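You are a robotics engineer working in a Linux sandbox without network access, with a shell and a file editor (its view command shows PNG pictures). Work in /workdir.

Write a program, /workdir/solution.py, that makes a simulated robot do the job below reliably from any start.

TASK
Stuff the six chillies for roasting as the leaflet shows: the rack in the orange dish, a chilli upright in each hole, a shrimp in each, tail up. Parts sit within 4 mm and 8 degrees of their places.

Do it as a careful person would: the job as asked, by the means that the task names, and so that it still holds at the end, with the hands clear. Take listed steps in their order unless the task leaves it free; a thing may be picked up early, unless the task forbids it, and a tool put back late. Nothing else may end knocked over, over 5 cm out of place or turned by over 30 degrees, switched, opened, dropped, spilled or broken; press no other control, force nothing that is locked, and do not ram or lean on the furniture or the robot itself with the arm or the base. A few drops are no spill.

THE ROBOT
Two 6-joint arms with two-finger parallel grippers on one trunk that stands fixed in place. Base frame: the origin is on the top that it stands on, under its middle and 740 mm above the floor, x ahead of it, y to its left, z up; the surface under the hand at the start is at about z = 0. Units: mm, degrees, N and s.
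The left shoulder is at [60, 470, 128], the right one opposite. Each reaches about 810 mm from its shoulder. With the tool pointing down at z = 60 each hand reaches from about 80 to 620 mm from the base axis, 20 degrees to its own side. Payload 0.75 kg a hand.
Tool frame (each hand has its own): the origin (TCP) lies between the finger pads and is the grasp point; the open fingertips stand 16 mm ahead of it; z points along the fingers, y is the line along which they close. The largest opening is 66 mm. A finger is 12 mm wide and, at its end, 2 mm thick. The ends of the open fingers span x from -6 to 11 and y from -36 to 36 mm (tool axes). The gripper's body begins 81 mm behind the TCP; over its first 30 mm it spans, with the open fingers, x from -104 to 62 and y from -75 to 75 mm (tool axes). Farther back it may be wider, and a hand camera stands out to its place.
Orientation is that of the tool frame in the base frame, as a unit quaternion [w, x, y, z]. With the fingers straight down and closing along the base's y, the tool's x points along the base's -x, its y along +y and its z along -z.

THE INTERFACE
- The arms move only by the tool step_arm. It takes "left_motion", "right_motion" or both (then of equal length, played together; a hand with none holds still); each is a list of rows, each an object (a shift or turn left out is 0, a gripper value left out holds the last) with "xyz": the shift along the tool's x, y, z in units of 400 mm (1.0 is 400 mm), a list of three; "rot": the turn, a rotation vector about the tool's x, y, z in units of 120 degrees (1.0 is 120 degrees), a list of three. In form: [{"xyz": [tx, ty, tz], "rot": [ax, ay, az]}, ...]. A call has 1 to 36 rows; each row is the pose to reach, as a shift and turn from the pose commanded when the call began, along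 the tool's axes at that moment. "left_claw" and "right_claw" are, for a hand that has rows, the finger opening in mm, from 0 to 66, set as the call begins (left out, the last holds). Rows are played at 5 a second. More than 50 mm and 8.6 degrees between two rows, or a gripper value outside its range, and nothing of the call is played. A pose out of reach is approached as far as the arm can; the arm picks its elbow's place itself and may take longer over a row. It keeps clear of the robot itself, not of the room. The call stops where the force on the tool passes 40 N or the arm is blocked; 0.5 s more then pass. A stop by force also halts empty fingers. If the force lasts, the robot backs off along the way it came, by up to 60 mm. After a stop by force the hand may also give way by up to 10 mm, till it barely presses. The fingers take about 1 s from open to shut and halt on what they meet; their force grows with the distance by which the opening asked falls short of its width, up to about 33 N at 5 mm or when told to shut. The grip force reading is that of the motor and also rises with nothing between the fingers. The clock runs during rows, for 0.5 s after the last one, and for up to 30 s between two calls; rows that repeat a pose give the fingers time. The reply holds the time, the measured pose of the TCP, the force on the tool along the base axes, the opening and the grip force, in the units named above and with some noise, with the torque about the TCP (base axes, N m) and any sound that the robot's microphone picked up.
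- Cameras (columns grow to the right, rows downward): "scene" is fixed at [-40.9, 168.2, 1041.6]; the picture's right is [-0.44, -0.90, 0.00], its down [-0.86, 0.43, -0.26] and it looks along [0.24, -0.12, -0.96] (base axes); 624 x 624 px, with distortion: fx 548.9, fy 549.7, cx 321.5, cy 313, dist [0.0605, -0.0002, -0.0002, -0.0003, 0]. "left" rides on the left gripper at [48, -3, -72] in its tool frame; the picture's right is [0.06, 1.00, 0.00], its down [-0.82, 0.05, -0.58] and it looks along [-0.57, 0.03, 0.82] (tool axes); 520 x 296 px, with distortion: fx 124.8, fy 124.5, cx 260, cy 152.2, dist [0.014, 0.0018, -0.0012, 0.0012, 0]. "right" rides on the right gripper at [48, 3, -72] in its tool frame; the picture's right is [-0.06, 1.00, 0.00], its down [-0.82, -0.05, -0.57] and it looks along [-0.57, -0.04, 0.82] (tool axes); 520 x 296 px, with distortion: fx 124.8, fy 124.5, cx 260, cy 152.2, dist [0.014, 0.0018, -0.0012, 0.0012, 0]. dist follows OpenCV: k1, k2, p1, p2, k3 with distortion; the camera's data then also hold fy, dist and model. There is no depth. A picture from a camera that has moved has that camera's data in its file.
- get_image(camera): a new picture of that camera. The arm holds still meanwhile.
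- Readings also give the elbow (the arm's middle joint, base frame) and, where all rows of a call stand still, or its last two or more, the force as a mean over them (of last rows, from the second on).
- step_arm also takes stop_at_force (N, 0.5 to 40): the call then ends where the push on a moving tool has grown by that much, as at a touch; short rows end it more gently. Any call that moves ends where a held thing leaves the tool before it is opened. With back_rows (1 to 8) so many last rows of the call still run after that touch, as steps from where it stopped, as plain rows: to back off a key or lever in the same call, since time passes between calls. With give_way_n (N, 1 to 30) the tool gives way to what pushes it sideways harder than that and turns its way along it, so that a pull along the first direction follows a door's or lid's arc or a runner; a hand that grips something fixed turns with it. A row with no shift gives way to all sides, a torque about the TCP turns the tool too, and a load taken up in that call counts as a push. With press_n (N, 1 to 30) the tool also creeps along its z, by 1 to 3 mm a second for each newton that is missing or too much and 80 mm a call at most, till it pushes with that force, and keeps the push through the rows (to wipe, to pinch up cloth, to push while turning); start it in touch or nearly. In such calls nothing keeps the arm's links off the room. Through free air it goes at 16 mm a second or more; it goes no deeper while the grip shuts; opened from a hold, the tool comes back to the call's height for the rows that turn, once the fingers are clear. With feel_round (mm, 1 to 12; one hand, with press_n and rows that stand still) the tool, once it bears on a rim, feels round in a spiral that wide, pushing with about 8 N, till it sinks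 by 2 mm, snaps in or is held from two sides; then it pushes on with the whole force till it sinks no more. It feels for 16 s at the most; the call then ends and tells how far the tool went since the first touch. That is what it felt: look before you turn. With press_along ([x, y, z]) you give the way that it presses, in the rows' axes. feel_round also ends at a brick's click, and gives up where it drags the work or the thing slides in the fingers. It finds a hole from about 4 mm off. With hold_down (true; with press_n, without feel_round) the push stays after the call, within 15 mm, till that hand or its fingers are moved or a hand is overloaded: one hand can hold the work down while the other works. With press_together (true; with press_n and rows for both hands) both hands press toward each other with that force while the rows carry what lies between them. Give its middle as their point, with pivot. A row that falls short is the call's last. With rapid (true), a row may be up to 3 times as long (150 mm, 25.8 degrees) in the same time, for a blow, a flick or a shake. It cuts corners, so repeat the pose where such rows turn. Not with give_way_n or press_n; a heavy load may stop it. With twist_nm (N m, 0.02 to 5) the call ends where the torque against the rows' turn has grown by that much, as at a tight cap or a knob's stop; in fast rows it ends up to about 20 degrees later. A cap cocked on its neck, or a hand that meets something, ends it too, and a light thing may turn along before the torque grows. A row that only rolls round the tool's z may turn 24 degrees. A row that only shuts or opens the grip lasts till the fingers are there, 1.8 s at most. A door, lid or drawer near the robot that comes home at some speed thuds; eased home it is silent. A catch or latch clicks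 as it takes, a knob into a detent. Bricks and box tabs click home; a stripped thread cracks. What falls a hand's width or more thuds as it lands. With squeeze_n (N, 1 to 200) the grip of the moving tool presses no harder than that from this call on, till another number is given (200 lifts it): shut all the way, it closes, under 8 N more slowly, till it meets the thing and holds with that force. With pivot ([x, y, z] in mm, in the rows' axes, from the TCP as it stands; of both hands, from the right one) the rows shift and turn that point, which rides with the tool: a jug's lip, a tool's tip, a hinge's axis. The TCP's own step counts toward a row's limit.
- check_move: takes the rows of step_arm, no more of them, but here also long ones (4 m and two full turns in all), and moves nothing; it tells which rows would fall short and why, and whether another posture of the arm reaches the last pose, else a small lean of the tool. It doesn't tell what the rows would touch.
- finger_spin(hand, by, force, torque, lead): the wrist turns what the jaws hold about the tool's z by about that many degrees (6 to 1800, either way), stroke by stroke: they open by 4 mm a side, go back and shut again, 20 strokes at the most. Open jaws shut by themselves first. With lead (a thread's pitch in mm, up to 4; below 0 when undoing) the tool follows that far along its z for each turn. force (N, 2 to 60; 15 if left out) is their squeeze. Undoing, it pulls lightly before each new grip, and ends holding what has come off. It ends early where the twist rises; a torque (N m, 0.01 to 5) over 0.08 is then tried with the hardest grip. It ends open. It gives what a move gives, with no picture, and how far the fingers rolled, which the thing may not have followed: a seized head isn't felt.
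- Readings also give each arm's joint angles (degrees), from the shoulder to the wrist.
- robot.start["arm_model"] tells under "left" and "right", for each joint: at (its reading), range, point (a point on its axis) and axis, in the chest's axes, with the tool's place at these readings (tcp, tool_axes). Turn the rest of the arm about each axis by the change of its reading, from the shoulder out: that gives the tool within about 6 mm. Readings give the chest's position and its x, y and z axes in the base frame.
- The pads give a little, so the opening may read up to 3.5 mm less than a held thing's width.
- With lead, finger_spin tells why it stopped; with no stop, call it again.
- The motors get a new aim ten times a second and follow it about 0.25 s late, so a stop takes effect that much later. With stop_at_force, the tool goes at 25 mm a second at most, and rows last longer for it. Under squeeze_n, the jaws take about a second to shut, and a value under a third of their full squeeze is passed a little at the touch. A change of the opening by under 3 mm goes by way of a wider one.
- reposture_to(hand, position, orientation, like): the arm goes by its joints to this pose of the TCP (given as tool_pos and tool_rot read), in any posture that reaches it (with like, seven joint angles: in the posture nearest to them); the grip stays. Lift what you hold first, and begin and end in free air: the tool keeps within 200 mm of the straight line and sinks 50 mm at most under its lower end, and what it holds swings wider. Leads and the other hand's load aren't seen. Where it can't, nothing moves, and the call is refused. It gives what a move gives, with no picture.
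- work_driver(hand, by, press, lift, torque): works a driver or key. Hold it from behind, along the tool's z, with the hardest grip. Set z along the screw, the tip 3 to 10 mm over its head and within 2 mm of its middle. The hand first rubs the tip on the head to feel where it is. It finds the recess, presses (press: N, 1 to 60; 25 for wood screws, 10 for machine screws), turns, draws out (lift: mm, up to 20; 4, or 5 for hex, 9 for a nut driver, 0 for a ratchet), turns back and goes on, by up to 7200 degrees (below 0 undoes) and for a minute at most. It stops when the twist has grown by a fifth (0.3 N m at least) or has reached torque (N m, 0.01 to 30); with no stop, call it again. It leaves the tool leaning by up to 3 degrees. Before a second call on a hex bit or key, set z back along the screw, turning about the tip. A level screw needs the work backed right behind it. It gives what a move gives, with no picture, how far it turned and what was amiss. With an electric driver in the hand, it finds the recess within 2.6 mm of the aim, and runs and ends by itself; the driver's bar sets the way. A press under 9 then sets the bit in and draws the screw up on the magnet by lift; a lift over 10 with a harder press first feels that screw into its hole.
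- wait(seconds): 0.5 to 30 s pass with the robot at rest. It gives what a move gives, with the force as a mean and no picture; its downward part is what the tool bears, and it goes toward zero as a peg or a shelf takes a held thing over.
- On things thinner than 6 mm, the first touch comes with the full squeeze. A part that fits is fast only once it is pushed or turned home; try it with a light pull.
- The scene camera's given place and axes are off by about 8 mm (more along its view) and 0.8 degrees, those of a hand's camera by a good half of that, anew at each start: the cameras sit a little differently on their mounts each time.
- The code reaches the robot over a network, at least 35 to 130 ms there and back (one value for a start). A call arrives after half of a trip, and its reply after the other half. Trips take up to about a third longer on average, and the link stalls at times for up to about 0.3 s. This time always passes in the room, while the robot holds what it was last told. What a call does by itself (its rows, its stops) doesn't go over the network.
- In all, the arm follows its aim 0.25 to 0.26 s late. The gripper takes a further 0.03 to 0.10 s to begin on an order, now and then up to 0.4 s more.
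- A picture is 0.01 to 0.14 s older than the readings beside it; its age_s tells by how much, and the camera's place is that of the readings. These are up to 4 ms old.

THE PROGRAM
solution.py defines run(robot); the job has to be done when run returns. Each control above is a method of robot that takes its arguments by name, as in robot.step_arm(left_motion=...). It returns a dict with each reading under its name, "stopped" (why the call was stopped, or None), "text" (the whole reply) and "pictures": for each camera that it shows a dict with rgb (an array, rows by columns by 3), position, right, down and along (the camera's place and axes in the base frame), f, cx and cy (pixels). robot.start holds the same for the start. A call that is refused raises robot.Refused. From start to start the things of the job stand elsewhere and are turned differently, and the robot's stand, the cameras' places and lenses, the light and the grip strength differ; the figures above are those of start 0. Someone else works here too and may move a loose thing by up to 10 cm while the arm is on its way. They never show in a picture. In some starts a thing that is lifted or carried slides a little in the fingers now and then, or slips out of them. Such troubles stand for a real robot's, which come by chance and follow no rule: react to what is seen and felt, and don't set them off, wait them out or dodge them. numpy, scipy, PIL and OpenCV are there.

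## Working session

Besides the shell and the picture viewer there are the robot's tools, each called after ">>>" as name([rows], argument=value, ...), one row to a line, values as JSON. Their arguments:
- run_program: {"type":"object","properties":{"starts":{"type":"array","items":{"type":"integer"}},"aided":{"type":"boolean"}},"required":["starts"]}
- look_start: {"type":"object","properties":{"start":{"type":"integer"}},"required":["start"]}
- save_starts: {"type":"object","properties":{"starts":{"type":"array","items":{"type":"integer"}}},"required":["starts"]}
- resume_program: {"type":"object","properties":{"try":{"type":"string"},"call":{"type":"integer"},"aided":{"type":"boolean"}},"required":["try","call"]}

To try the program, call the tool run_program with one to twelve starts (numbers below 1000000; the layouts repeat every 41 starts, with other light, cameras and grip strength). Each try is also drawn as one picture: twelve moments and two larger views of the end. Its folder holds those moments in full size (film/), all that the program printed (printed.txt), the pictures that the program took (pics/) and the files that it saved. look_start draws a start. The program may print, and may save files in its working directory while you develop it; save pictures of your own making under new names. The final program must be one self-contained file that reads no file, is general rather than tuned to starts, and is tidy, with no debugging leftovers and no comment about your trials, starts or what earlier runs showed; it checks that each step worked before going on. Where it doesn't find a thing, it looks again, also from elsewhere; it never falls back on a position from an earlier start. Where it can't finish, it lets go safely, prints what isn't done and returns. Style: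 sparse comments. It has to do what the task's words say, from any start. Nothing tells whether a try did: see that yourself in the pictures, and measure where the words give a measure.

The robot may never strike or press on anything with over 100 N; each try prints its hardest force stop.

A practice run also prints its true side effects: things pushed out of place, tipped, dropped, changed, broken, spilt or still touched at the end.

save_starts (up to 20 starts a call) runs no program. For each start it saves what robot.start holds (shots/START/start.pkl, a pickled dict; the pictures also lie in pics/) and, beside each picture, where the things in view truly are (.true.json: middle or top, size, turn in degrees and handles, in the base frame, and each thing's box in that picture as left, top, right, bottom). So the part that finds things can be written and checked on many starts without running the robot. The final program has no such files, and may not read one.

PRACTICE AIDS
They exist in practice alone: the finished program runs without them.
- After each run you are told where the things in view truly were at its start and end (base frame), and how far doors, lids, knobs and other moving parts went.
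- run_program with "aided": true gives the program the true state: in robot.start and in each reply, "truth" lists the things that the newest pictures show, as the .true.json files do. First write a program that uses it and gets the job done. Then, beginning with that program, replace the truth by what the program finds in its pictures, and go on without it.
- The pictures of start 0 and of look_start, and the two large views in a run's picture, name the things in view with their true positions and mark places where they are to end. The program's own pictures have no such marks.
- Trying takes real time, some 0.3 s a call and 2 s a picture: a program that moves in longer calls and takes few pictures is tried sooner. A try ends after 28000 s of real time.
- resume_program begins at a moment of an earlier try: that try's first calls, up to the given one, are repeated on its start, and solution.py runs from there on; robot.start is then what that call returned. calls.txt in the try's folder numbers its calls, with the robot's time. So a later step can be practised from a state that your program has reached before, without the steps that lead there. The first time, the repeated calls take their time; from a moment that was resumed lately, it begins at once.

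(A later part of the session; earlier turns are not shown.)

```bash
cd /workdir; for s in 45 44; do echo == $s; grep -E '#(aud|est|pair|drawn|rel|misfit|left|wait)|SETBACK in draw|nudge_rack$' runs/036_start$s/trace.txt | sed -E 's/ +/ /g' | cut -c1-170 | awk '$1>330' | head -75; done; tail -12 runs/036_start45/trace.txt | cut -c1-150 | head -3; grep -l "does not stay" -r runs/*/*.txt | head
```

```text
== 45
 345 631s #rel 4 R0,0,0 4/15/127 -35.9,10,0 X
 367 675s #rel 4 R0,0,0 3/3/-1 1.7,-3,0
 392 718s #rel 5 R0,0,0 0/15/130 -24.5,10,5 X
 413 765s #rel 5 R0,0,0 0/8/5 4.9,2,-2 X
 426 787s #aud R0,0,0 4/20/2 -3.5,-8,3 X | 0/13/-2 2.2,-4,1 X | 1/11/0 2.9,-5,0 X | 3/8/1 3.7,-4,-1 X | 3/4/-1 2.7,-3,-1 | 0/8/5 4.9,2,-2 X 6s
 426 787s #est 3/-12/1 -4.5,-7,4 r16* | -1/-2/-2 1.0,-3,1 r16* | -2/1/0 3.5,-5,0 r9* | -1/5/1 4.1,-3,-1 r4* | 1/2/0 3.1,-1,-1 r3* | -1/6/3 5.1,2,-2 r6*
 442 814s #rel 0 R0,0,0 1/5/-1 5.7,2,-1 X
 456 833s #rel 1 R0,0,0 0/5/0 5.0,-1,-1 X
 477 860s #rel 2 R0,0,0 3/10/-1 5.8,-1,-3 X
 484 877s #misfit 0.53 R0,0,0
 486 879s #pair 1 R0,0,0 0/5/0 5.0,-1,-1 X | 1/7/-2 4.6,-2,-2 X || [ 1.3 0.3 0.9 -1.1] tips [ 0.9 0.9 40.2] w 66.0 f 0.1
 494 892s #pair 1 R1,0,0 6/4/6 -2.7,-3,2 X | 5/10/0 0.2,4,0 X || [-4.3 -0.8 -3.6 1.8] tips [ 0.4 -0.1 -4.2] w 27.0 f 2.6
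 496 894s #drawn 1 R1,0,0 2/7/-1 5.7,2,-2 X | 4/1/7 0.4,-3,0 | 4/11/-1 5.8,-1,-3 X | 1/8/0 4.5,-3,-2 X | 4/12/0 1.0,5,0 X | 0/8/5 5.8,2,-2 X 
 498 895s #pair 0 R1,0,0 2/7/-1 5.7,2,-2 X | 1/8/0 4.5,-3,-2 X || [ 2.6 -1. 1.4 -0. ] tips [ 0.3 -0.1 40. ] w 32.0 f 0.1
 505 907s #pair 0 R0,0,0 7/0/2 -0.0,-1,1 | 6/1/-5 -0.8,-2,1 || [-4.4 0.1 -4.3 0.5] tips [-0.7 -0.3 -6.1] w 26.5 f 2.5
 507 909s #drawn 0 R0,0,0 3/3/3 2.9,-2,0 | 3/2/7 2.2,-4,0 X | 4/11/-1 5.8,-1,-3 X | 3/3/-6 1.4,-2,-1 | 4/13/1 1.8,6,-1 X | 0/8/5 4.9,2,-2 X 
 509 911s #pair 2 R0,0,0 4/11/-1 5.8,-1,-3 X | 0/8/5 4.9,2,-2 X || [2.8 1. 1.2 0.5] tips [ 0.2 -0.1 41. ] w 31.4 f 0.0
 509 911s SETBACK in draw_together the rack isn't where it was
 511 913s #pair 2 R0,0,0 4/11/-1 5.8,-1,-3 X | 0/8/5 4.9,2,-2 X || [2.8 0.9 1.3 0.6] tips [ 0.2 0.2 40.4] w 31.4 f 0.0
 511 913s SETBACK in draw_together the rack isn't where it was
 522 932s #aud R0,0,0 3/3/3 2.9,-2,0 | 3/2/7 2.2,-4,0 X | 4/11/-1 5.8,-1,-3 X | 3/3/-6 1.4,-2,-1 | 4/13/1 1.8,6,-1 X | 0/8/5 4.9,2,-2 X 3s
 522 932s #est 2/2/5 2.8,-2,0 r6* | 2/2/9 2.0,-4,0 r9* | -4/10/1 6.6,-1,-3 r7* | 2/1/-6 2.8,-2,-1 r7* | 0/3/1 2.3,6,-1 r9* | -2/6/4 4.9,2,-2 r6*
 535 953s #rel 1 R1,0,0 1/7/-1 5.4,1,-2 X
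 550 978s #rel 4 R1,0,0 1/7/1 5.2,-0,-2 X
 557 998s #misfit 0.73 R1,0,0
 559 999s #pair 1 R1,0,0 1/7/-1 5.4,1,-2 X | 1/7/1 5.2,-0,-2 X || [ 1.9 0.1 1.2 -0.2] tips [-0.6 0. 40.1] w 65.8 f 0.0
 564 1009s #pair 1 R1,0,0 7/0/0 0.3,1,1 | 5/2/1 1.1,-0,0 || [-4.6 -0.1 -3.6 0.4] tips [-0.8 -0.7 -8.5] w 28.0 f 3.5
 566 1011s #drawn 1 R1,0,0 1/8/4 6.0,-1,-2 X | 4/3/0 3.0,-0,0 | 5/13/0 6.8,-1,-4 X | 0/7/-7 5.5,-2,-2 X | 2/5/1 3.2,-1,-1 | 0/8/6 4.9,2,-2 X 
 568 1013s #pair 0 R1,0,0 1/8/4 6.0,-1,-2 X | 0/7/-7 5.5,-2,-2 X || [2.5 0.1 2. 0.1] tips [-1.3 0.2 40.2] w 33.4 f 0.1
 574 1023s #pair 0 R1,0,0 6/2/4 0.2,-0,1 | 6/1/-8 0.2,-2,0 X || [-4.3 -0.9 -4.3 1.3] tips [-0. -0.5 -8.6] w 27.5 f 3.8
 576 1026s #drawn 0 R1,0,0 3/4/4 3.1,-1,-1 | 2/5/0 3.2,1,-1 | 5/13/0 5.8,-1,-4 X | 2/7/-8 5.3,-1,-2 X | 0/8/0 5.2,-0,-2 X | 0/8/6 4.9,2,-2 X 
 578 1028s #pair 2 R1,0,0 5/13/0 5.8,-1,-4 X | 0/8/6 4.9,2,-2 X || [3.2 1.3 1.2 0.6] tips [-0.1 -0.8 40. ] w 32.2 f 0.0
 588 1043s #pair 2 R1,0,0 6/7/-3 -1.9,6,2 X | 6/9/7 -0.3,7,1 X || [-3.8 -2.1 -3.8 2.5] tips [ 1. -0.5 -4.3] w 27.4 f 2.2
 590 1045s #drawn 2 R1,0,0 2/5/3 4.3,0,-1 X | 0/7/0 5.4,1,-2 X | 4/9/-1 1.4,7,-1 X | 1/8/-8 5.5,-2,-2 X | 1/8/0 5.2,-0,-2 X | 4/11/7 2.4,9,-2 X 
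 599 1058s #aud R1,0,0 2/5/3 4.3,0,-1 X | 0/7/0 5.4,1,-2 X | 4/9/-1 1.4,7,-1 X | 1/8/-8 5.5,-2,-2 X | 1/8/0 5.2,-0,-2 X | 4/11/7 2.4,9,-2 X 3s
 599 1058s #est -0/4/4 3.9,-1,-1 r6* | -2/5/5 6.0,-2,-2 r7* | 1/3/-1 2.6,8,-2 r5* | -3/7/-8 5.4,-2,-2 r9* | -2/7/1 5.3,-0,-2 r5* | 1/4/4 2.6,8,-1 r9* 
 617 1088s #rel 2 R1,0,0 3/6/-1 3.2,6,-1 X
 633 1116s #rel 3 R1,0,0 1/9/1 5.8,1,-2 X
 648 1136s #rel 5 R1,0,0 2/5/3 4.6,3,-1 X
 656 1157s #misfit 0.60 R1,0,0
 658 1159s #pair 1 R1,0,0 0/8/0 5.4,1,-2 X | 1/8/0 5.2,-0,-2 X || [ 1.9 0.1 1.6 -0.5] tips [-0. 1.2 40.8] w 66.1 f 0.0
 669 1174s #pair 1 R2,-1,0 7/6/1 -3.8,1,2 X | 5/8/3 0.0,5,0 X || [-4.3 -1.5 -4.1 1.8] tips [ 0.4 -0.3 -2.2] w 25.6 f 2.2
 671 1177s #drawn 1 R2,-1,0 2/9/3 6.0,-1,-3 X | 4/3/1 2.2,1,0 | 4/9/-2 4.0,5,-3 X | 0/9/0 6.1,-0,-2 X | 4/9/3 0.8,6,-1 X | 3/7/2 4.4,4,-1 X 
 673 1179s #pair 0 R2,-1,0 2/9/3 6.0,-1,-3 X | 0/9/0 6.1,-0,-2 X || [ 3.3 -0.2 1.6 0.1] tips [-1.4 0.9 41.9] w 30.7 f 0.0
 680 1189s #pair 0 R1,-1,0 7/6/5 -0.6,1,1 | 7/5/0 -3.0,4,2 X || [-4.5 -1.3 -4.9 1.4] tips [ 0.1 0.2 -4. ] w 24.8 f 1.7
 682 1191s #drawn 0 R1,-1,0 5/7/5 0.8,3,0 X | 3/5/1 3.2,1,-1 | 4/9/-2 4.9,4,-3 X | 5/2/0 -1.1,4,0 X | 4/11/3 1.8,6,-1 X | 3/8/2 4.2,5,-1 X 
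 684 1193s #pair 2 R1,-1,0 4/9/-2 4.9,4,-3 X | 3/8/2 4.2,5,-1 X || [ 2. -2.4 1.1 2.6] tips [ 1.1 -2.1 40.8] w 29.6 f 0.0
 684 1193s SETBACK in draw_together the rack isn't where it was
 686 1194s #pair 2 R1,-1,0 4/9/-2 4.9,4,-3 X | 3/8/2 4.2,5,-1 X || [ 1.9 -2.4 1.1 2.7] tips [-0.1 -0.1 41.3] w 29.6 f 0.1
 696 1210s #pair 2 R1,-1,0 5/3/-1 0.8,4,0 X | 5/8/7 -0.1,6,1 X || [-3.3 -1.4 -3.7 1.9] tips [ 0.4 -0.1 -3.1] w 27.4 f 2.7
 698 1212s #drawn 2 R1,-1,0 4/9/4 3.0,3,-1 X | 1/8/0 6.2,-0,-2 X | 3/5/-1 2.6,3,-1 X | 4/4/0 0.9,5,-1 X | 2/10/4 2.9,6,-2 X | 4/10/7 2.6,8,-1 X 
 707 1224s #aud R1,-1,0 4/9/4 3.0,3,-1 X | 1/8/0 6.2,-0,-2 X | 3/5/-1 2.6,3,-1 X | 4/4/0 0.9,5,-1 X | 2/10/4 2.9,6,-2 X | 4/10/7 2.6,8,-1 X 3s
 707 1224s #est 2/3/4 2.1,4,-1 r7* | -2/6/5 6.2,-1,-2 r7* | 2/4/-1 2.4,4,-1 r6* | 2/0/1 2.4,6,0 r4* | -2/6/4 3.7,6,-2 r8* | 0/3/5 3.5,7,0 r8* 
 725 1254s #rel 2 R1,-1,0 1/7/1 5.8,-1,-2 X
 739 1275s #rel 3 R1,-1,0 1/10/-1 5.1,-0,-2 X
 754 1295s #rel 4 R1,-1,0 0/5/0 4.4,-1,-1 X
 768 1314s #rel 5 R1,-1,0 2/7/3 4.6,3,-2 X
 775 1334s #misfit 1.52 R1,-1,0
 777 1335s #pair 1 R1,-1,0 1/8/0 6.2,-0,-2 X | 0/5/0 4.4,-1,-1 X || [ 1.9 -0.1 1.4 -0.8] tips [ 2.2 -1.1 40.3] w 66.0 f 0.1
 786 1349s #pair 1 R2,-1,0 8/7/1 -2.2,4,2 X | 6/6/1 0.4,3,1 || [-5.1 -1.4 -3.6 1.5] tips [ 0.1 -1.3 -4.5] w 26.0 f 1.3
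 788 1351s #drawn 1 R2,-1,0 2/10/3 4.7,2,-2 X | 3/9/1 3.1,5,-1 X | 2/8/1 4.9,-1,-2 X | 1/11/-1 5.8,1,-3 X | 0/7/0 5.0,1,-2 X | 2/7/3 5.6,3,-2 X 
 790 1353s #pair 0 R2,-1,0 2/10/3 4.7,2,-2 X | 1/11/-1 5.8,1,-3 X || [ 2.1 -1. 2. 0.1] tips [-2.4 2.4 42.7] w 31.1 f 0.0
 796 1364s #pair 0 R2,-1,0 6/8/5 -0.4,2,0 X | 7/8/-2 -0.4,2,0 X || [-4.1 -1.3 -4.9 1. ] tips [ 0. 0.3 -7.7] w 26.8 f 3.0
 798 1367s #drawn 0 R2,-1,0 3/10/5 3.9,3,-2 X | 3/10/1 3.1,5,-2 X | 2/9/0 5.8,-1,-3 X | 4/9/-2 1.5,2,-1 X | 0/7/0 5.0,1,-2 X | 2/7/3 4.6,3,-2 X 
 800 1369s #pair 2 R2,-1,0 2/9/0 5.8,-1,-3 X | 2/7/3 4.6,3,-2 X || [2. 0.4 1.3 1.5] tips [-0.6 -1.4 40.3] w 31.9 f 0.1
 810 1383s #pair 2 R2,-2,0 6/7/-2 0.6,3,2 | 6/6/5 -0.9,5,2 X || [-3.2 -1.2 -4.3 1.5] tips [-0.2 0.2 -3.5] w 27.0 f 1.8
 812 1386s #drawn 2 R2,-2,0 2/11/4 5.5,1,-3 X | 2/10/0 5.8,3,-3 X | 4/10/-1 2.0,5,0 X | 4/11/-1 2.5,2,-1 X | 1/8/0 3.8,2,-1 X | 4/9/5 1.6,8,-1 X 
 825 1411s #aud R2,-2,0 2/11/4 5.5,1,-3 X | 2/10/0 5.8,3,-3 X | 4/10/-1 2.0,5,0 X | 4/11/-1 2.5,2,-1 X | 1/8/0 3.8,2,-1 X | 4/9/5 1.6,8,-1 X 4s
 825 1411s #est -3/9/4 5.2,2,-3 r9* | -3/6/0 5.6,3,-3 r6* | 1/1/-1 2.5,7,-1 r6* | 2/3/-3 3.1,3,-1 r10* | -2/5/1 4.6,2,-1 r5* | 1/3/4 2.3,8,0 r7* 
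 842 1433s #rel 0 R3,-2,0 2/8/0 5.3,-0,-2 X
 859 1459s #rel 2 R3,-2,0 3/10/-1 7.0,0,-3 X
 874 1486s #rel 3 R3,-1,0 0/10/1 5.8,1,-3 X
 890 1508s #rel 5 R3,-1,0 1/5/2 4.1,1,-1 X
 898 1528s #misfit 3.51 R3,-1,0
 898 1528s nudge_rack
== 44
 334 609s #rel 3 R-1,0,0 1/8/-1 5.9,-1,-2 X
 357 652s #rel 4 R-1,0,0 5/15/139 -38.6,7,0 X
 378 696s #rel 4 R-1,0,0 0/4/2 4.9,-1,-1 X
 403 740s #rel 5 R-1,0,0 2/13/139 -26.6,14,4 X
 431 792s #rel 5 R-1,0,0 2/6/2 4.7,1,-2 X
 444 814s #aud R-1,0,0 1/11/-2 3.9,-4,0 X | 1/10/-4 5.6,-1,-1 X | 3/14/-2 0.7,-7,1 X | 1/9/-1 5.9,-1,-2 X | 0/4/2 4.9,-1,-1 X | 2/6/2 4.7,1,-2 X 5s
 444 814s #est -2/-0/-2 3.1,-4,1 r10* | -2/3/-3 4.9,-1,0 r8* | 1/-4/-3 0.5,-6,1 r11* | -3/6/-2 6.2,-2,-3 r4* | -2/4/3 5.5,0,-1 r4* | -3/5/0 5.8,1,-2 r2*
 458 838s #rel 0 R-1,0,0 2/6/1 5.9,-1,-2 X
 473 858s #rel 1 R-1,0,0 1/6/-1 5.6,-1,-1 X
 487 877s #rel 2 R-1,0,0 4/8/1 5.6,0,-3 X
 494 895s #misfit 0.50 R0,0,0
 496 897s #pair 1 R0,0,0 1/6/-1 4.7,-0,-2 X | 0/5/1 5.9,-0,-1 X || [ 1.9 0.4 1.6 -0.5] tips [-0.2 -0.4 38.4] w 65.8 f 0.1
 502 907s #pair 1 R-1,0,0 7/2/2 -0.4,-0,2 | 7/2/-3 -1.8,-2,1 || [-4.9 -0.2 -4.8 0.2] tips [-0.3 0.2 -6.5] w 25.7 f 4.0
 504 910s #drawn 1 R-1,0,0 2/7/2 5.9,-1,-2 X | 4/2/3 2.7,0,0 | 4/9/1 6.6,0,-3 X | 1/9/-1 5.6,-0,-3 X | 4/3/-3 1.3,-3,0 | 2/8/1 5.6,2,-2 X 
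 506 912s #pair 0 R-1,0,0 2/7/2 5.9,-1,-2 X | 1/9/-1 5.6,-0,-3 X || [ 1.9 0.3 2.4 -0.1] tips [-1.2 1.1 40.3] w 30.6 f 0.2
 511 921s #pair 0 R-1,0,0 5/2/2 -0.4,-1,0 | 7/2/0 0.3,0,0 || [-3.7 -0.3 -4.4 0.1] tips [-0.2 0.6 -6.2] w 26.2 f 4.2
 513 925s #drawn 0 R-1,0,0 0/7/2 3.4,-2,-2 X | 2/5/4 3.7,-0,-1 | 3/9/1 6.6,0,-3 X | 3/6/1 3.4,0,-1 | 0/8/-4 6.4,-2,-2 X | 3/9/1 6.6,2,-3 X 
 515 927s #pair 2 R-1,0,0 3/9/1 6.6,0,-3 X | 3/9/1 6.6,2,-3 X || [ 2.6 -0.9 2.9 -0.1] tips [ 2.9 -1.2 41. ] w 31.7 f 0.0
 515 927s SETBACK in draw_together the rack isn't where it was
 517 928s #pair 2 R-1,0,0 3/9/1 6.6,0,-3 X | 3/9/1 6.6,2,-3 X || [ 2.6 -0.9 2.9 0.1] tips [ 0.7 0.8 41.2] w 31.7 f 0.0
 525 941s #pair 2 R-1,0,0 6/2/-2 1.1,3,1 | 7/3/3 -2.2,4,2 X || [-3.7 -1.2 -4.7 1. ] tips [ 0.5 0.6 -4.5] w 25.8 f 3.3
 527 944s #drawn 2 R-1,0,0 0/7/2 3.7,-1,-2 X | 1/7/3 5.6,-1,-2 X | 0/7/-2 4.9,2,-2 X | 0/9/0 5.6,-0,-3 X | 0/8/-4 6.4,-2,-2 X | 1/8/2 5.1,4,-2 X 
 536 955s #aud R-1,0,0 0/7/2 3.7,-1,-2 X | 1/7/3 5.6,-1,-2 X | 0/7/-2 4.9,2,-2 X | 0/9/0 5.6,-0,-3 X | 0/8/-4 6.4,-2,-2 X | 1/8/2 5.1,4,-2 X 3s
 536 955s #est -1/7/3 4.5,-2,-2 r6* | -2/6/3 5.7,-0,-2 r5* | -2/6/-2 4.9,2,-3 r4* | -3/7/-1 6.1,-2,-3 r6* | -3/7/-3 6.1,-2,-2 r6* | -3/7/1 6.0,2,-2 r5*
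 542 975s #misfit 1.90 R-1,0,0
 542 975s nudge_rack
 559 1007s #misfit 0.64 R-1,-1,0
 561 1008s #pair 1 R-1,-1,0 2/8/3 6.6,-1,-2 X | 1/7/-3 4.7,-4,-2 X || [ 2.4 0.1 1.4 -0.8] tips [ 0.2 2.4 41.1] w 66.1 f 0.1
 571 1020s #pair 1 R-1,-1,0 7/6/3 -3.3,1,2 | 7/5/-2 -3.3,-1,2 || [-5. -1. -5.1 0.9] tips [ 0.1 0.5 -2.6] w 23.6 f 3.6
 573 1022s #drawn 1 R-1,-1,0 2/9/3 5.4,-3,-3 X | 6/3/2 1.1,2,0 | 1/8/-2 4.7,1,-2 X | 1/9/0 4.9,-2,-3 X | 6/7/-3 0.3,1,0 | 1/8/2 5.4,3,-2 X 
 575 1024s #pair 0 R-1,-1,0 2/9/3 5.4,-3,-3 X | 1/9/0 4.9,-2,-3 X || [2.1 0.3 2. 0.2] tips [-0.6 1. 39.3] w 28.4 f 0.0
 580 1033s #pair 0 R-1,-1,0 5/2/3 0.3,-2,0 | 7/2/0 -0.4,-1,0 || [-3.4 -0. -4.6 0.1] tips [-0.4 0.9 -5.3] w 26.5 f 3.5
 582 1036s #drawn 0 R-1,-1,0 5/8/4 -0.1,-7,0 X | 5/5/2 1.3,3,0 | 0/8/-3 4.7,1,-2 X | 3/13/0 6.9,-1,-4 X | 4/9/-3 2.0,3,-1 X | 1/9/2 5.4,3,-3 X 
 584 1037s #pair 2 R-1,-1,0 0/8/-3 4.7,1,-2 X | 1/9/2 5.4,3,-3 X || [1.4 0.3 2. 0.3] tips [-0.1 -1.2 40.6] w 31.5 f 0.1
 593 1051s #pair 2 R-1,-1,0 5/7/-5 -0.1,6,0 X | 7/8/1 -3.7,5,2 X || [-3.3 -2. -4.7 1.7] tips [ 1.1 1.1 -2.1] w 25.6 f 2.1
 595 1054s #drawn 2 R-1,-1,0 4/9/4 0.9,-8,-1 X | 3/7/2 3.5,3,-1 X | 4/8/-5 1.1,7,-1 X | 3/13/0 6.9,-1,-4 X | 3/10/-2 2.9,3,-1 X | 5/7/0 0.2,6,0 X 
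 604 1065s #aud R-1,-1,0 4/9/4 0.9,-8,-1 X | 3/7/2 3.5,3,-1 X | 4/8/-5 1.1,7,-1 X | 3/13/0 6.9,-1,-4 X | 3/10/-2 2.9,3,-1 X | 5/7/0 0.2,6,0 X 4s
 604 1065s #est 2/2/5 1.6,-8,0 r7* | 1/3/2 3.3,3,-1 r5* | 2/2/-5 1.4,7,-1 r8* | -5/11/-2 7.1,-1,-5 r7* | 0/5/-3 3.3,3,-1 r9* | 3/1/-1 0.2,6,0 r6* 
 624 1095s #rel 0 R-1,-1,0 1/8/0 4.4,-2,-2 X
 643 1120s #rel 2 R-1,-1,0 3/7/0 5.4,-1,-2 X
 659 1146s #rel 4 R-1,-1,0 1/6/1 5.4,2,-2 X
 676 1170s #rel 5 R-1,-1,0 1/6/2 5.9,1,-2 X
 683 1190s #misfit 0.87 R-1,-1,0
 685 1191s #pair 1 R-1,-1,0 1/8/1 4.5,3,-2 X | 1/7/1 6.6,1,-2 X || [ 1. -0.8 2.2 -0.1] tips [-0.5 0.9 39.9] w 66.0 f 0.0
 697 1205s #pair 1 R-1,-1,0 7/6/4 -1.6,3,1 | 7/10/-1 -2.9,6,2 X || [-4.9 -1.2 -5. 1. ] tips [ 0.2 0.4 -4.2] w 24.4 f 3.3
 699 1208s #drawn 1 R-1,-1,0 0/8/0 3.4,-2,-2 X | 4/8/4 1.8,4,-1 X | 3/7/0 5.4,-1,-2 X | 4/14/0 6.9,-1,-4 X | 6/8/-3 -0.5,4,1 X | 1/7/2 5.9,1,-2 X 
 701 1209s #pair 0 R-1,-1,0 0/8/0 3.4,-2,-2 X | 4/14/0 6.9,-1,-4 X || [ 1.1 -0.1 3.7 0.3] tips [-1. -2.1 39.1] w 29.5 f 0.1
 707 1220s #pair 0 R-2,-1,0 5/6/-2 0.3,-2,0 | 7/4/1 -0.2,-2,0 || [-3.5 0.8 -4.2 -0.7] tips [-1.4 0.3 -8.6] w 28.0 f 2.9
 709 1222s #drawn 0 R-2,-1,0 2/10/1 4.4,-2,-3 X | 1/9/3 5.9,0,-3 X | 2/7/-1 6.3,-1,-2 X | 3/13/2 6.9,-1,-4 X | 3/10/-3 2.4,5,-1 X | 1/8/1 4.9,0,-2 X 
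 711 1224s #pair 2 R-2,-1,0 2/7/-1 6.3,-1,-2 X | 1/8/1 4.9,0,-2 X || [ 2.1 1. 2.2 -0.7] tips [ 1.8 -0.8 41. ] w 33.0 f 0.1
 711 1224s SETBACK in draw_together the rack isn't where it was
 713 1226s #pair 2 R-2,-1,0 2/7/-1 6.3,-1,-2 X | 1/8/1 4.9,0,-2 X || [ 2.2 0.8 2.1 -0.5] tips [-0.6 1. 41.7] w 33.0 f 0.0
 713 1226s SETBACK in draw_together the rack isn't where it was
 724 1243s #aud R-2,-1,0 2/10/1 4.4,-2,-3 X | 1/9/3 5.9,0,-3 X | 2/7/-1 6.3,-1,-2 X | 3/13/2 6.9,-1,-4 X | 3/10/-3 2.4,5,-1 X | 1/8/1 4.9,0,-2 X 3s
 724 1243s #est -2/8/1 4.6,-2,-2 r8* | -2/7/1 5.8,1,-3 r6* | -3/6/1 5.9,-1,-3 r3* | -5/12/0 6.8,-1,-5 r7* | -0/2/-4 3.0,5,-1 r9* | -3/7/0 6.1,0,-2 r5*
 741 1273s #rel 4 R-2,-1,0 2/6/2 5.1,3,-2 X
 748 1294s #misfit 1.73 R-2,-1,0
 750 1296s #pair 1 R-2,-1,0 1/9/3 5.9,0,-3 X | 2/6/2 5.1,3,-2 X || [2. 0. 1. 1.1] tips [-1.3 1. 41.6] w 66.0 f 0.0
 760 1307s #pair 1 R-2,0,1 7/6/1 -1.6,4,1 X | 7/2/1 -1.6,4,1 X || [-5. 0. -4.8 -0.5] tips [-1.1 0.1 -4.5] w 24.5 f 4.2
 762 1309s #drawn 1 R-2,0,1 3/11/-1 5.9,-4,-2 X | 6/6/0 -0.4,5,0 X | 1/8/-1 5.4,0,-2 X | 5/15/1 4.9,-2,-5 X | 6/3/1 -0.2,2,0 | 2/9/0 5.9,-0,-3 X 
 764 1311s #pair 0 R-3,0,1 3/11/-1 5.9,-4,-2 X | 5/15/1 4.9,-2,-5 X || [ 1.5 2.1 4.1 -1. ] tips [-1.6 0.6 40.9] w 29.6 f 0.0
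 770 1321s #pair 0 R-3,0,1 5/4/1 0.3,-1,0 | 7/4/0 -1.4,-2,0 || [-3.8 -0.6 -4.2 -0.4] tips [-0.9 0.1 -7.9] w 27.7 f 3.4
 772 1324s #drawn 0 R-3,0,1 0/9/2 4.0,-3,-2 X | 4/8/0 0.8,6,-1 X | 1/8/-2 4.4,0,-2 X | 4/7/0 1.7,-2,-2 | 0/9/2 4.9,3,-3 X | 3/10/0 6.9,-0,-3 X 
 774 1325s #pair 2 R-3,0,1 1/8/-2 4.4,0,-2 X | 3/10/0 6.9,-0,-3 X || [ 1.5 0.1 2.8 -0.5] tips [ 0.8 1.7 41.9] w 32.9 f 0.1
 774 1325s SETBACK in draw_together the rack isn't where it was
 776 1327s #pair 2 R-3,0,1 1/8/-2 4.4,0,-2 X | 3/10/0 6.9,-0,-3 X || [ 1.6 0.2 2.8 -0.7] tips [ 1.1 0.8 42. ] w 32.9 f 0.1
 776 1327s SETBACK in draw_together the rack isn't where it was
 787 1344s #aud R-3,0,1 0/9/2 4.0,-3,-2 X | 4/8/0 0.8,6,-1 X | 1/8/-2 4.4,0,-2 X | 4/7/0 1.7,-2,-2 | 0/9/2 4.9,3,-3 X | 3/10/0 6.9,-0,-3 X 4s
 787 1344s #est -1/7/3 3.6,-3,-2 r8* | 3/1/-1 0.8,5,-1 r6* | -3/7/-1 5.4,0,-2 r4* | 2/4/-1 2.9,-2,-3 r7* | -3/8/1 5.4,3,-3 r6* | -4/9/0 6.3,1,-3 r6*
 801 1368s #rel 1 R-3,0,1 1/7/0 5.9,1,-2 X
 817 1394s #rel 4 R-3,0,1 3/7/0 6.1,2,-2 X
 824 1414s #misfit 3.21 R-3,0,1
 824 1414s nudge_rack
 843 1448s #misfit 0.47 R-1,0,0
 845 1450s #pair 1 R-1,0,0 4/11/1 6.9,0,-3 X | 0/6/0 5.6,1,-2 X || [ 3.5 0.2 1.6 -0.3] tips [ 1.1 -1.5 39.5] w 66.0 f 0.0
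           ~~~~~~~~~~~^^^^^^^^^^^^^^^^^^^^^^^^^^^^^^^^^^^^^^^^^^^^^^^^^^^^^^^^^^^^^^^^^^^^^^^^^^^^^^^^^^^^^^^^^
  File "solution.py", line 296, in follow
    if not self.play(poses[i:i + 36], **options):
```

```bash
cd /workdir; grep -E '^ *9[0-5][0-9] ' runs/036_start45/trace.txt | grep -v 'travel\|look \|fits' | cut -c1-190 | tail -32; cat runs/036_start45/printed.txt | head; tail -3 runs/036_start45/calls.txt
```

```text
 920  1568s    #pair 1 R1,-1,-1 3/10/2 3.9,3,-2 X | 3/10/1 5.9,2,-3 X || [ 0.4 -2.   2.7  0.1] tips [ 0.9 -2.4 39.1] w 65.6 f 0.1
 921  1569s    grip 41.6822491108301 -> 41.9
 923  1571s    reach [257.   16.2  99.5] miss [ 0.8 -0.5 -0.6] F [-1.3  2.8 -1.2] o 41.9
 924  1572s    reach [257.   16.2  86.5] miss [ 0.1  1.3 -1.2] F [ 0.1 -0.4  0.8] o 41.9
 927  1580s    grip 21.399999999999967 3 -> 26.8
 928  1580s    #pair 1 R1,-2,-1 6/11/4 -2.0,4,1 X | 6/10/4 -1.3,6,1 X || [-4.  -2.  -3.7  2.3] tips [ 1.  -0.4 -4.5] w 26.8 f 1.7
 929  1582s    grip 31.8 -> 32.0
 930  1584s    reach [257.6  16.5 133.9] miss [-0.1 -1.5  1.6] F [ 0.9 -1.6 -0.8] o 32.0
 930  1584s   #drawn 1 R1,-2,-1 2/9/2 5.5,-0,-2 X   | 3/12/3 4.9,2,-3 X   | 1/9/0 5.8,-2,-2 X   | 1/12/1 6.1,0,-3 X   | 3/12/3 4.0,6,-2 X   | 4/10/4 5.2,1,-3 X  
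 930  1584s   draw_together 0
 930  1584s    #plan left (90, 0) -1 0.0s
 932  1585s    #pair 0 R1,-2,-1 2/9/2 5.5,-0,-2 X | 1/12/1 6.1,0,-3 X || [ 2.5 -0.3  2.4  0.6] tips [-0.3  0.3 40.9] w 32.0 f 0.0
 933  1586s    grip 43.58861180072799 -> 44.1
 937  1590s    reach [271.1  72.1  99.5] miss [-0.2 -0.9  1.3] F [-1.3  2.6  0. ] o 44.1
 938  1592s    reach [271.1  72.1  86.5] miss [-0.6  0.2 -0.1] F [0.2 0.  0.5] o 44.1
 940  1599s    grip 21.4 3 -> 26.7
 941  1599s    #pair 0 R2,-2,-1 7/4/0 -1.4,1,1 | 7/6/1 -0.4,2,0 || [-4.4  0.2 -5.1  0.4] tips [-1.1  0.2 -7.9] w 26.7 f 2.3
 942  1600s    grip 31.7 -> 31.5
 943  1601s    reach [271.6  73.3 130. ] miss [ 0.3 -0.2 -0.2] F [ 0.2 -1.  -1. ] o 31.5
 943  1601s   #drawn 0 R2,-2,-1 1/9/-1 5.0,-2,-2 X  | 3/12/3 4.9,2,-3 X   | 1/9/0 4.9,-1,-3 X   | 1/13/1 6.8,2,-4 X   | 3/12/3 5.0,6,-2 X   | 4/11/4 6.2,2,-3 X  
 943  1601s   draw_together 2
 943  1601s    #plan left (90, 0) -1 0.0s
 945  1603s    #pair 2 R2,-2,-1 1/9/0 4.9,-1,-3 X | 4/11/4 6.2,2,-3 X || [ 1.7 -0.   2.6  0.8] tips [ 1.2 -3.6 40.1] w 31.5 f 0.0
 945  1603s    SETBACK in draw_together the rack isn't where it was
 945  1603s   recover
 945  1603s   draw_together 2
 945  1603s    #plan left (90, 0) -0 0.1s
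 947  1604s    #pair 2 R2,-2,-1 1/9/0 4.9,-1,-3 X | 4/11/4 6.2,2,-3 X || [ 1.7 -0.1  2.7  1.1] tips [ 0.2  1.7 39.7] w 31.5 f 0.0
 948  1606s    grip 43.021391651935375 -> 43.7
 949  1607s    reach [245.9 -39.3  99.5] miss [0.8 0.3 0.4] F [ 2.  -4.9 -0.1] o 43.7
 950  1608s    reach [245.9 -39.3  86.5] miss [-0.2  0.7 -1.2] F [-0.4  2.  -0.5] o 43.7
 950  1608s Traceback (most recent call last):
Setback: the rack isn't where it was.
Setback: the rack isn't where it was.
Setback: the rack isn't where it was.
Setback: the rack isn't where it was.
^^^^^^^^^^^^^^^^^^^^^^^^^^^
  File "solution.py", line 275, in play
    self.take(self.robot.step_arm(**{self.side + "_motion": rows}, **options))
              ~~~~~~~~~~~~~~~~~~~^^^^^^^^^^^^^^^^^^^^^^^^^^^^^^^^^^^^^^^^^^^^
  File "solution.py", line 2427, in f
    if len(LOG)>LIMIT: raise RuntimeError('call limit')
948 1606.1 s step_arm
949 1607.2 s step_arm
950 1608.4 s step_arm
```

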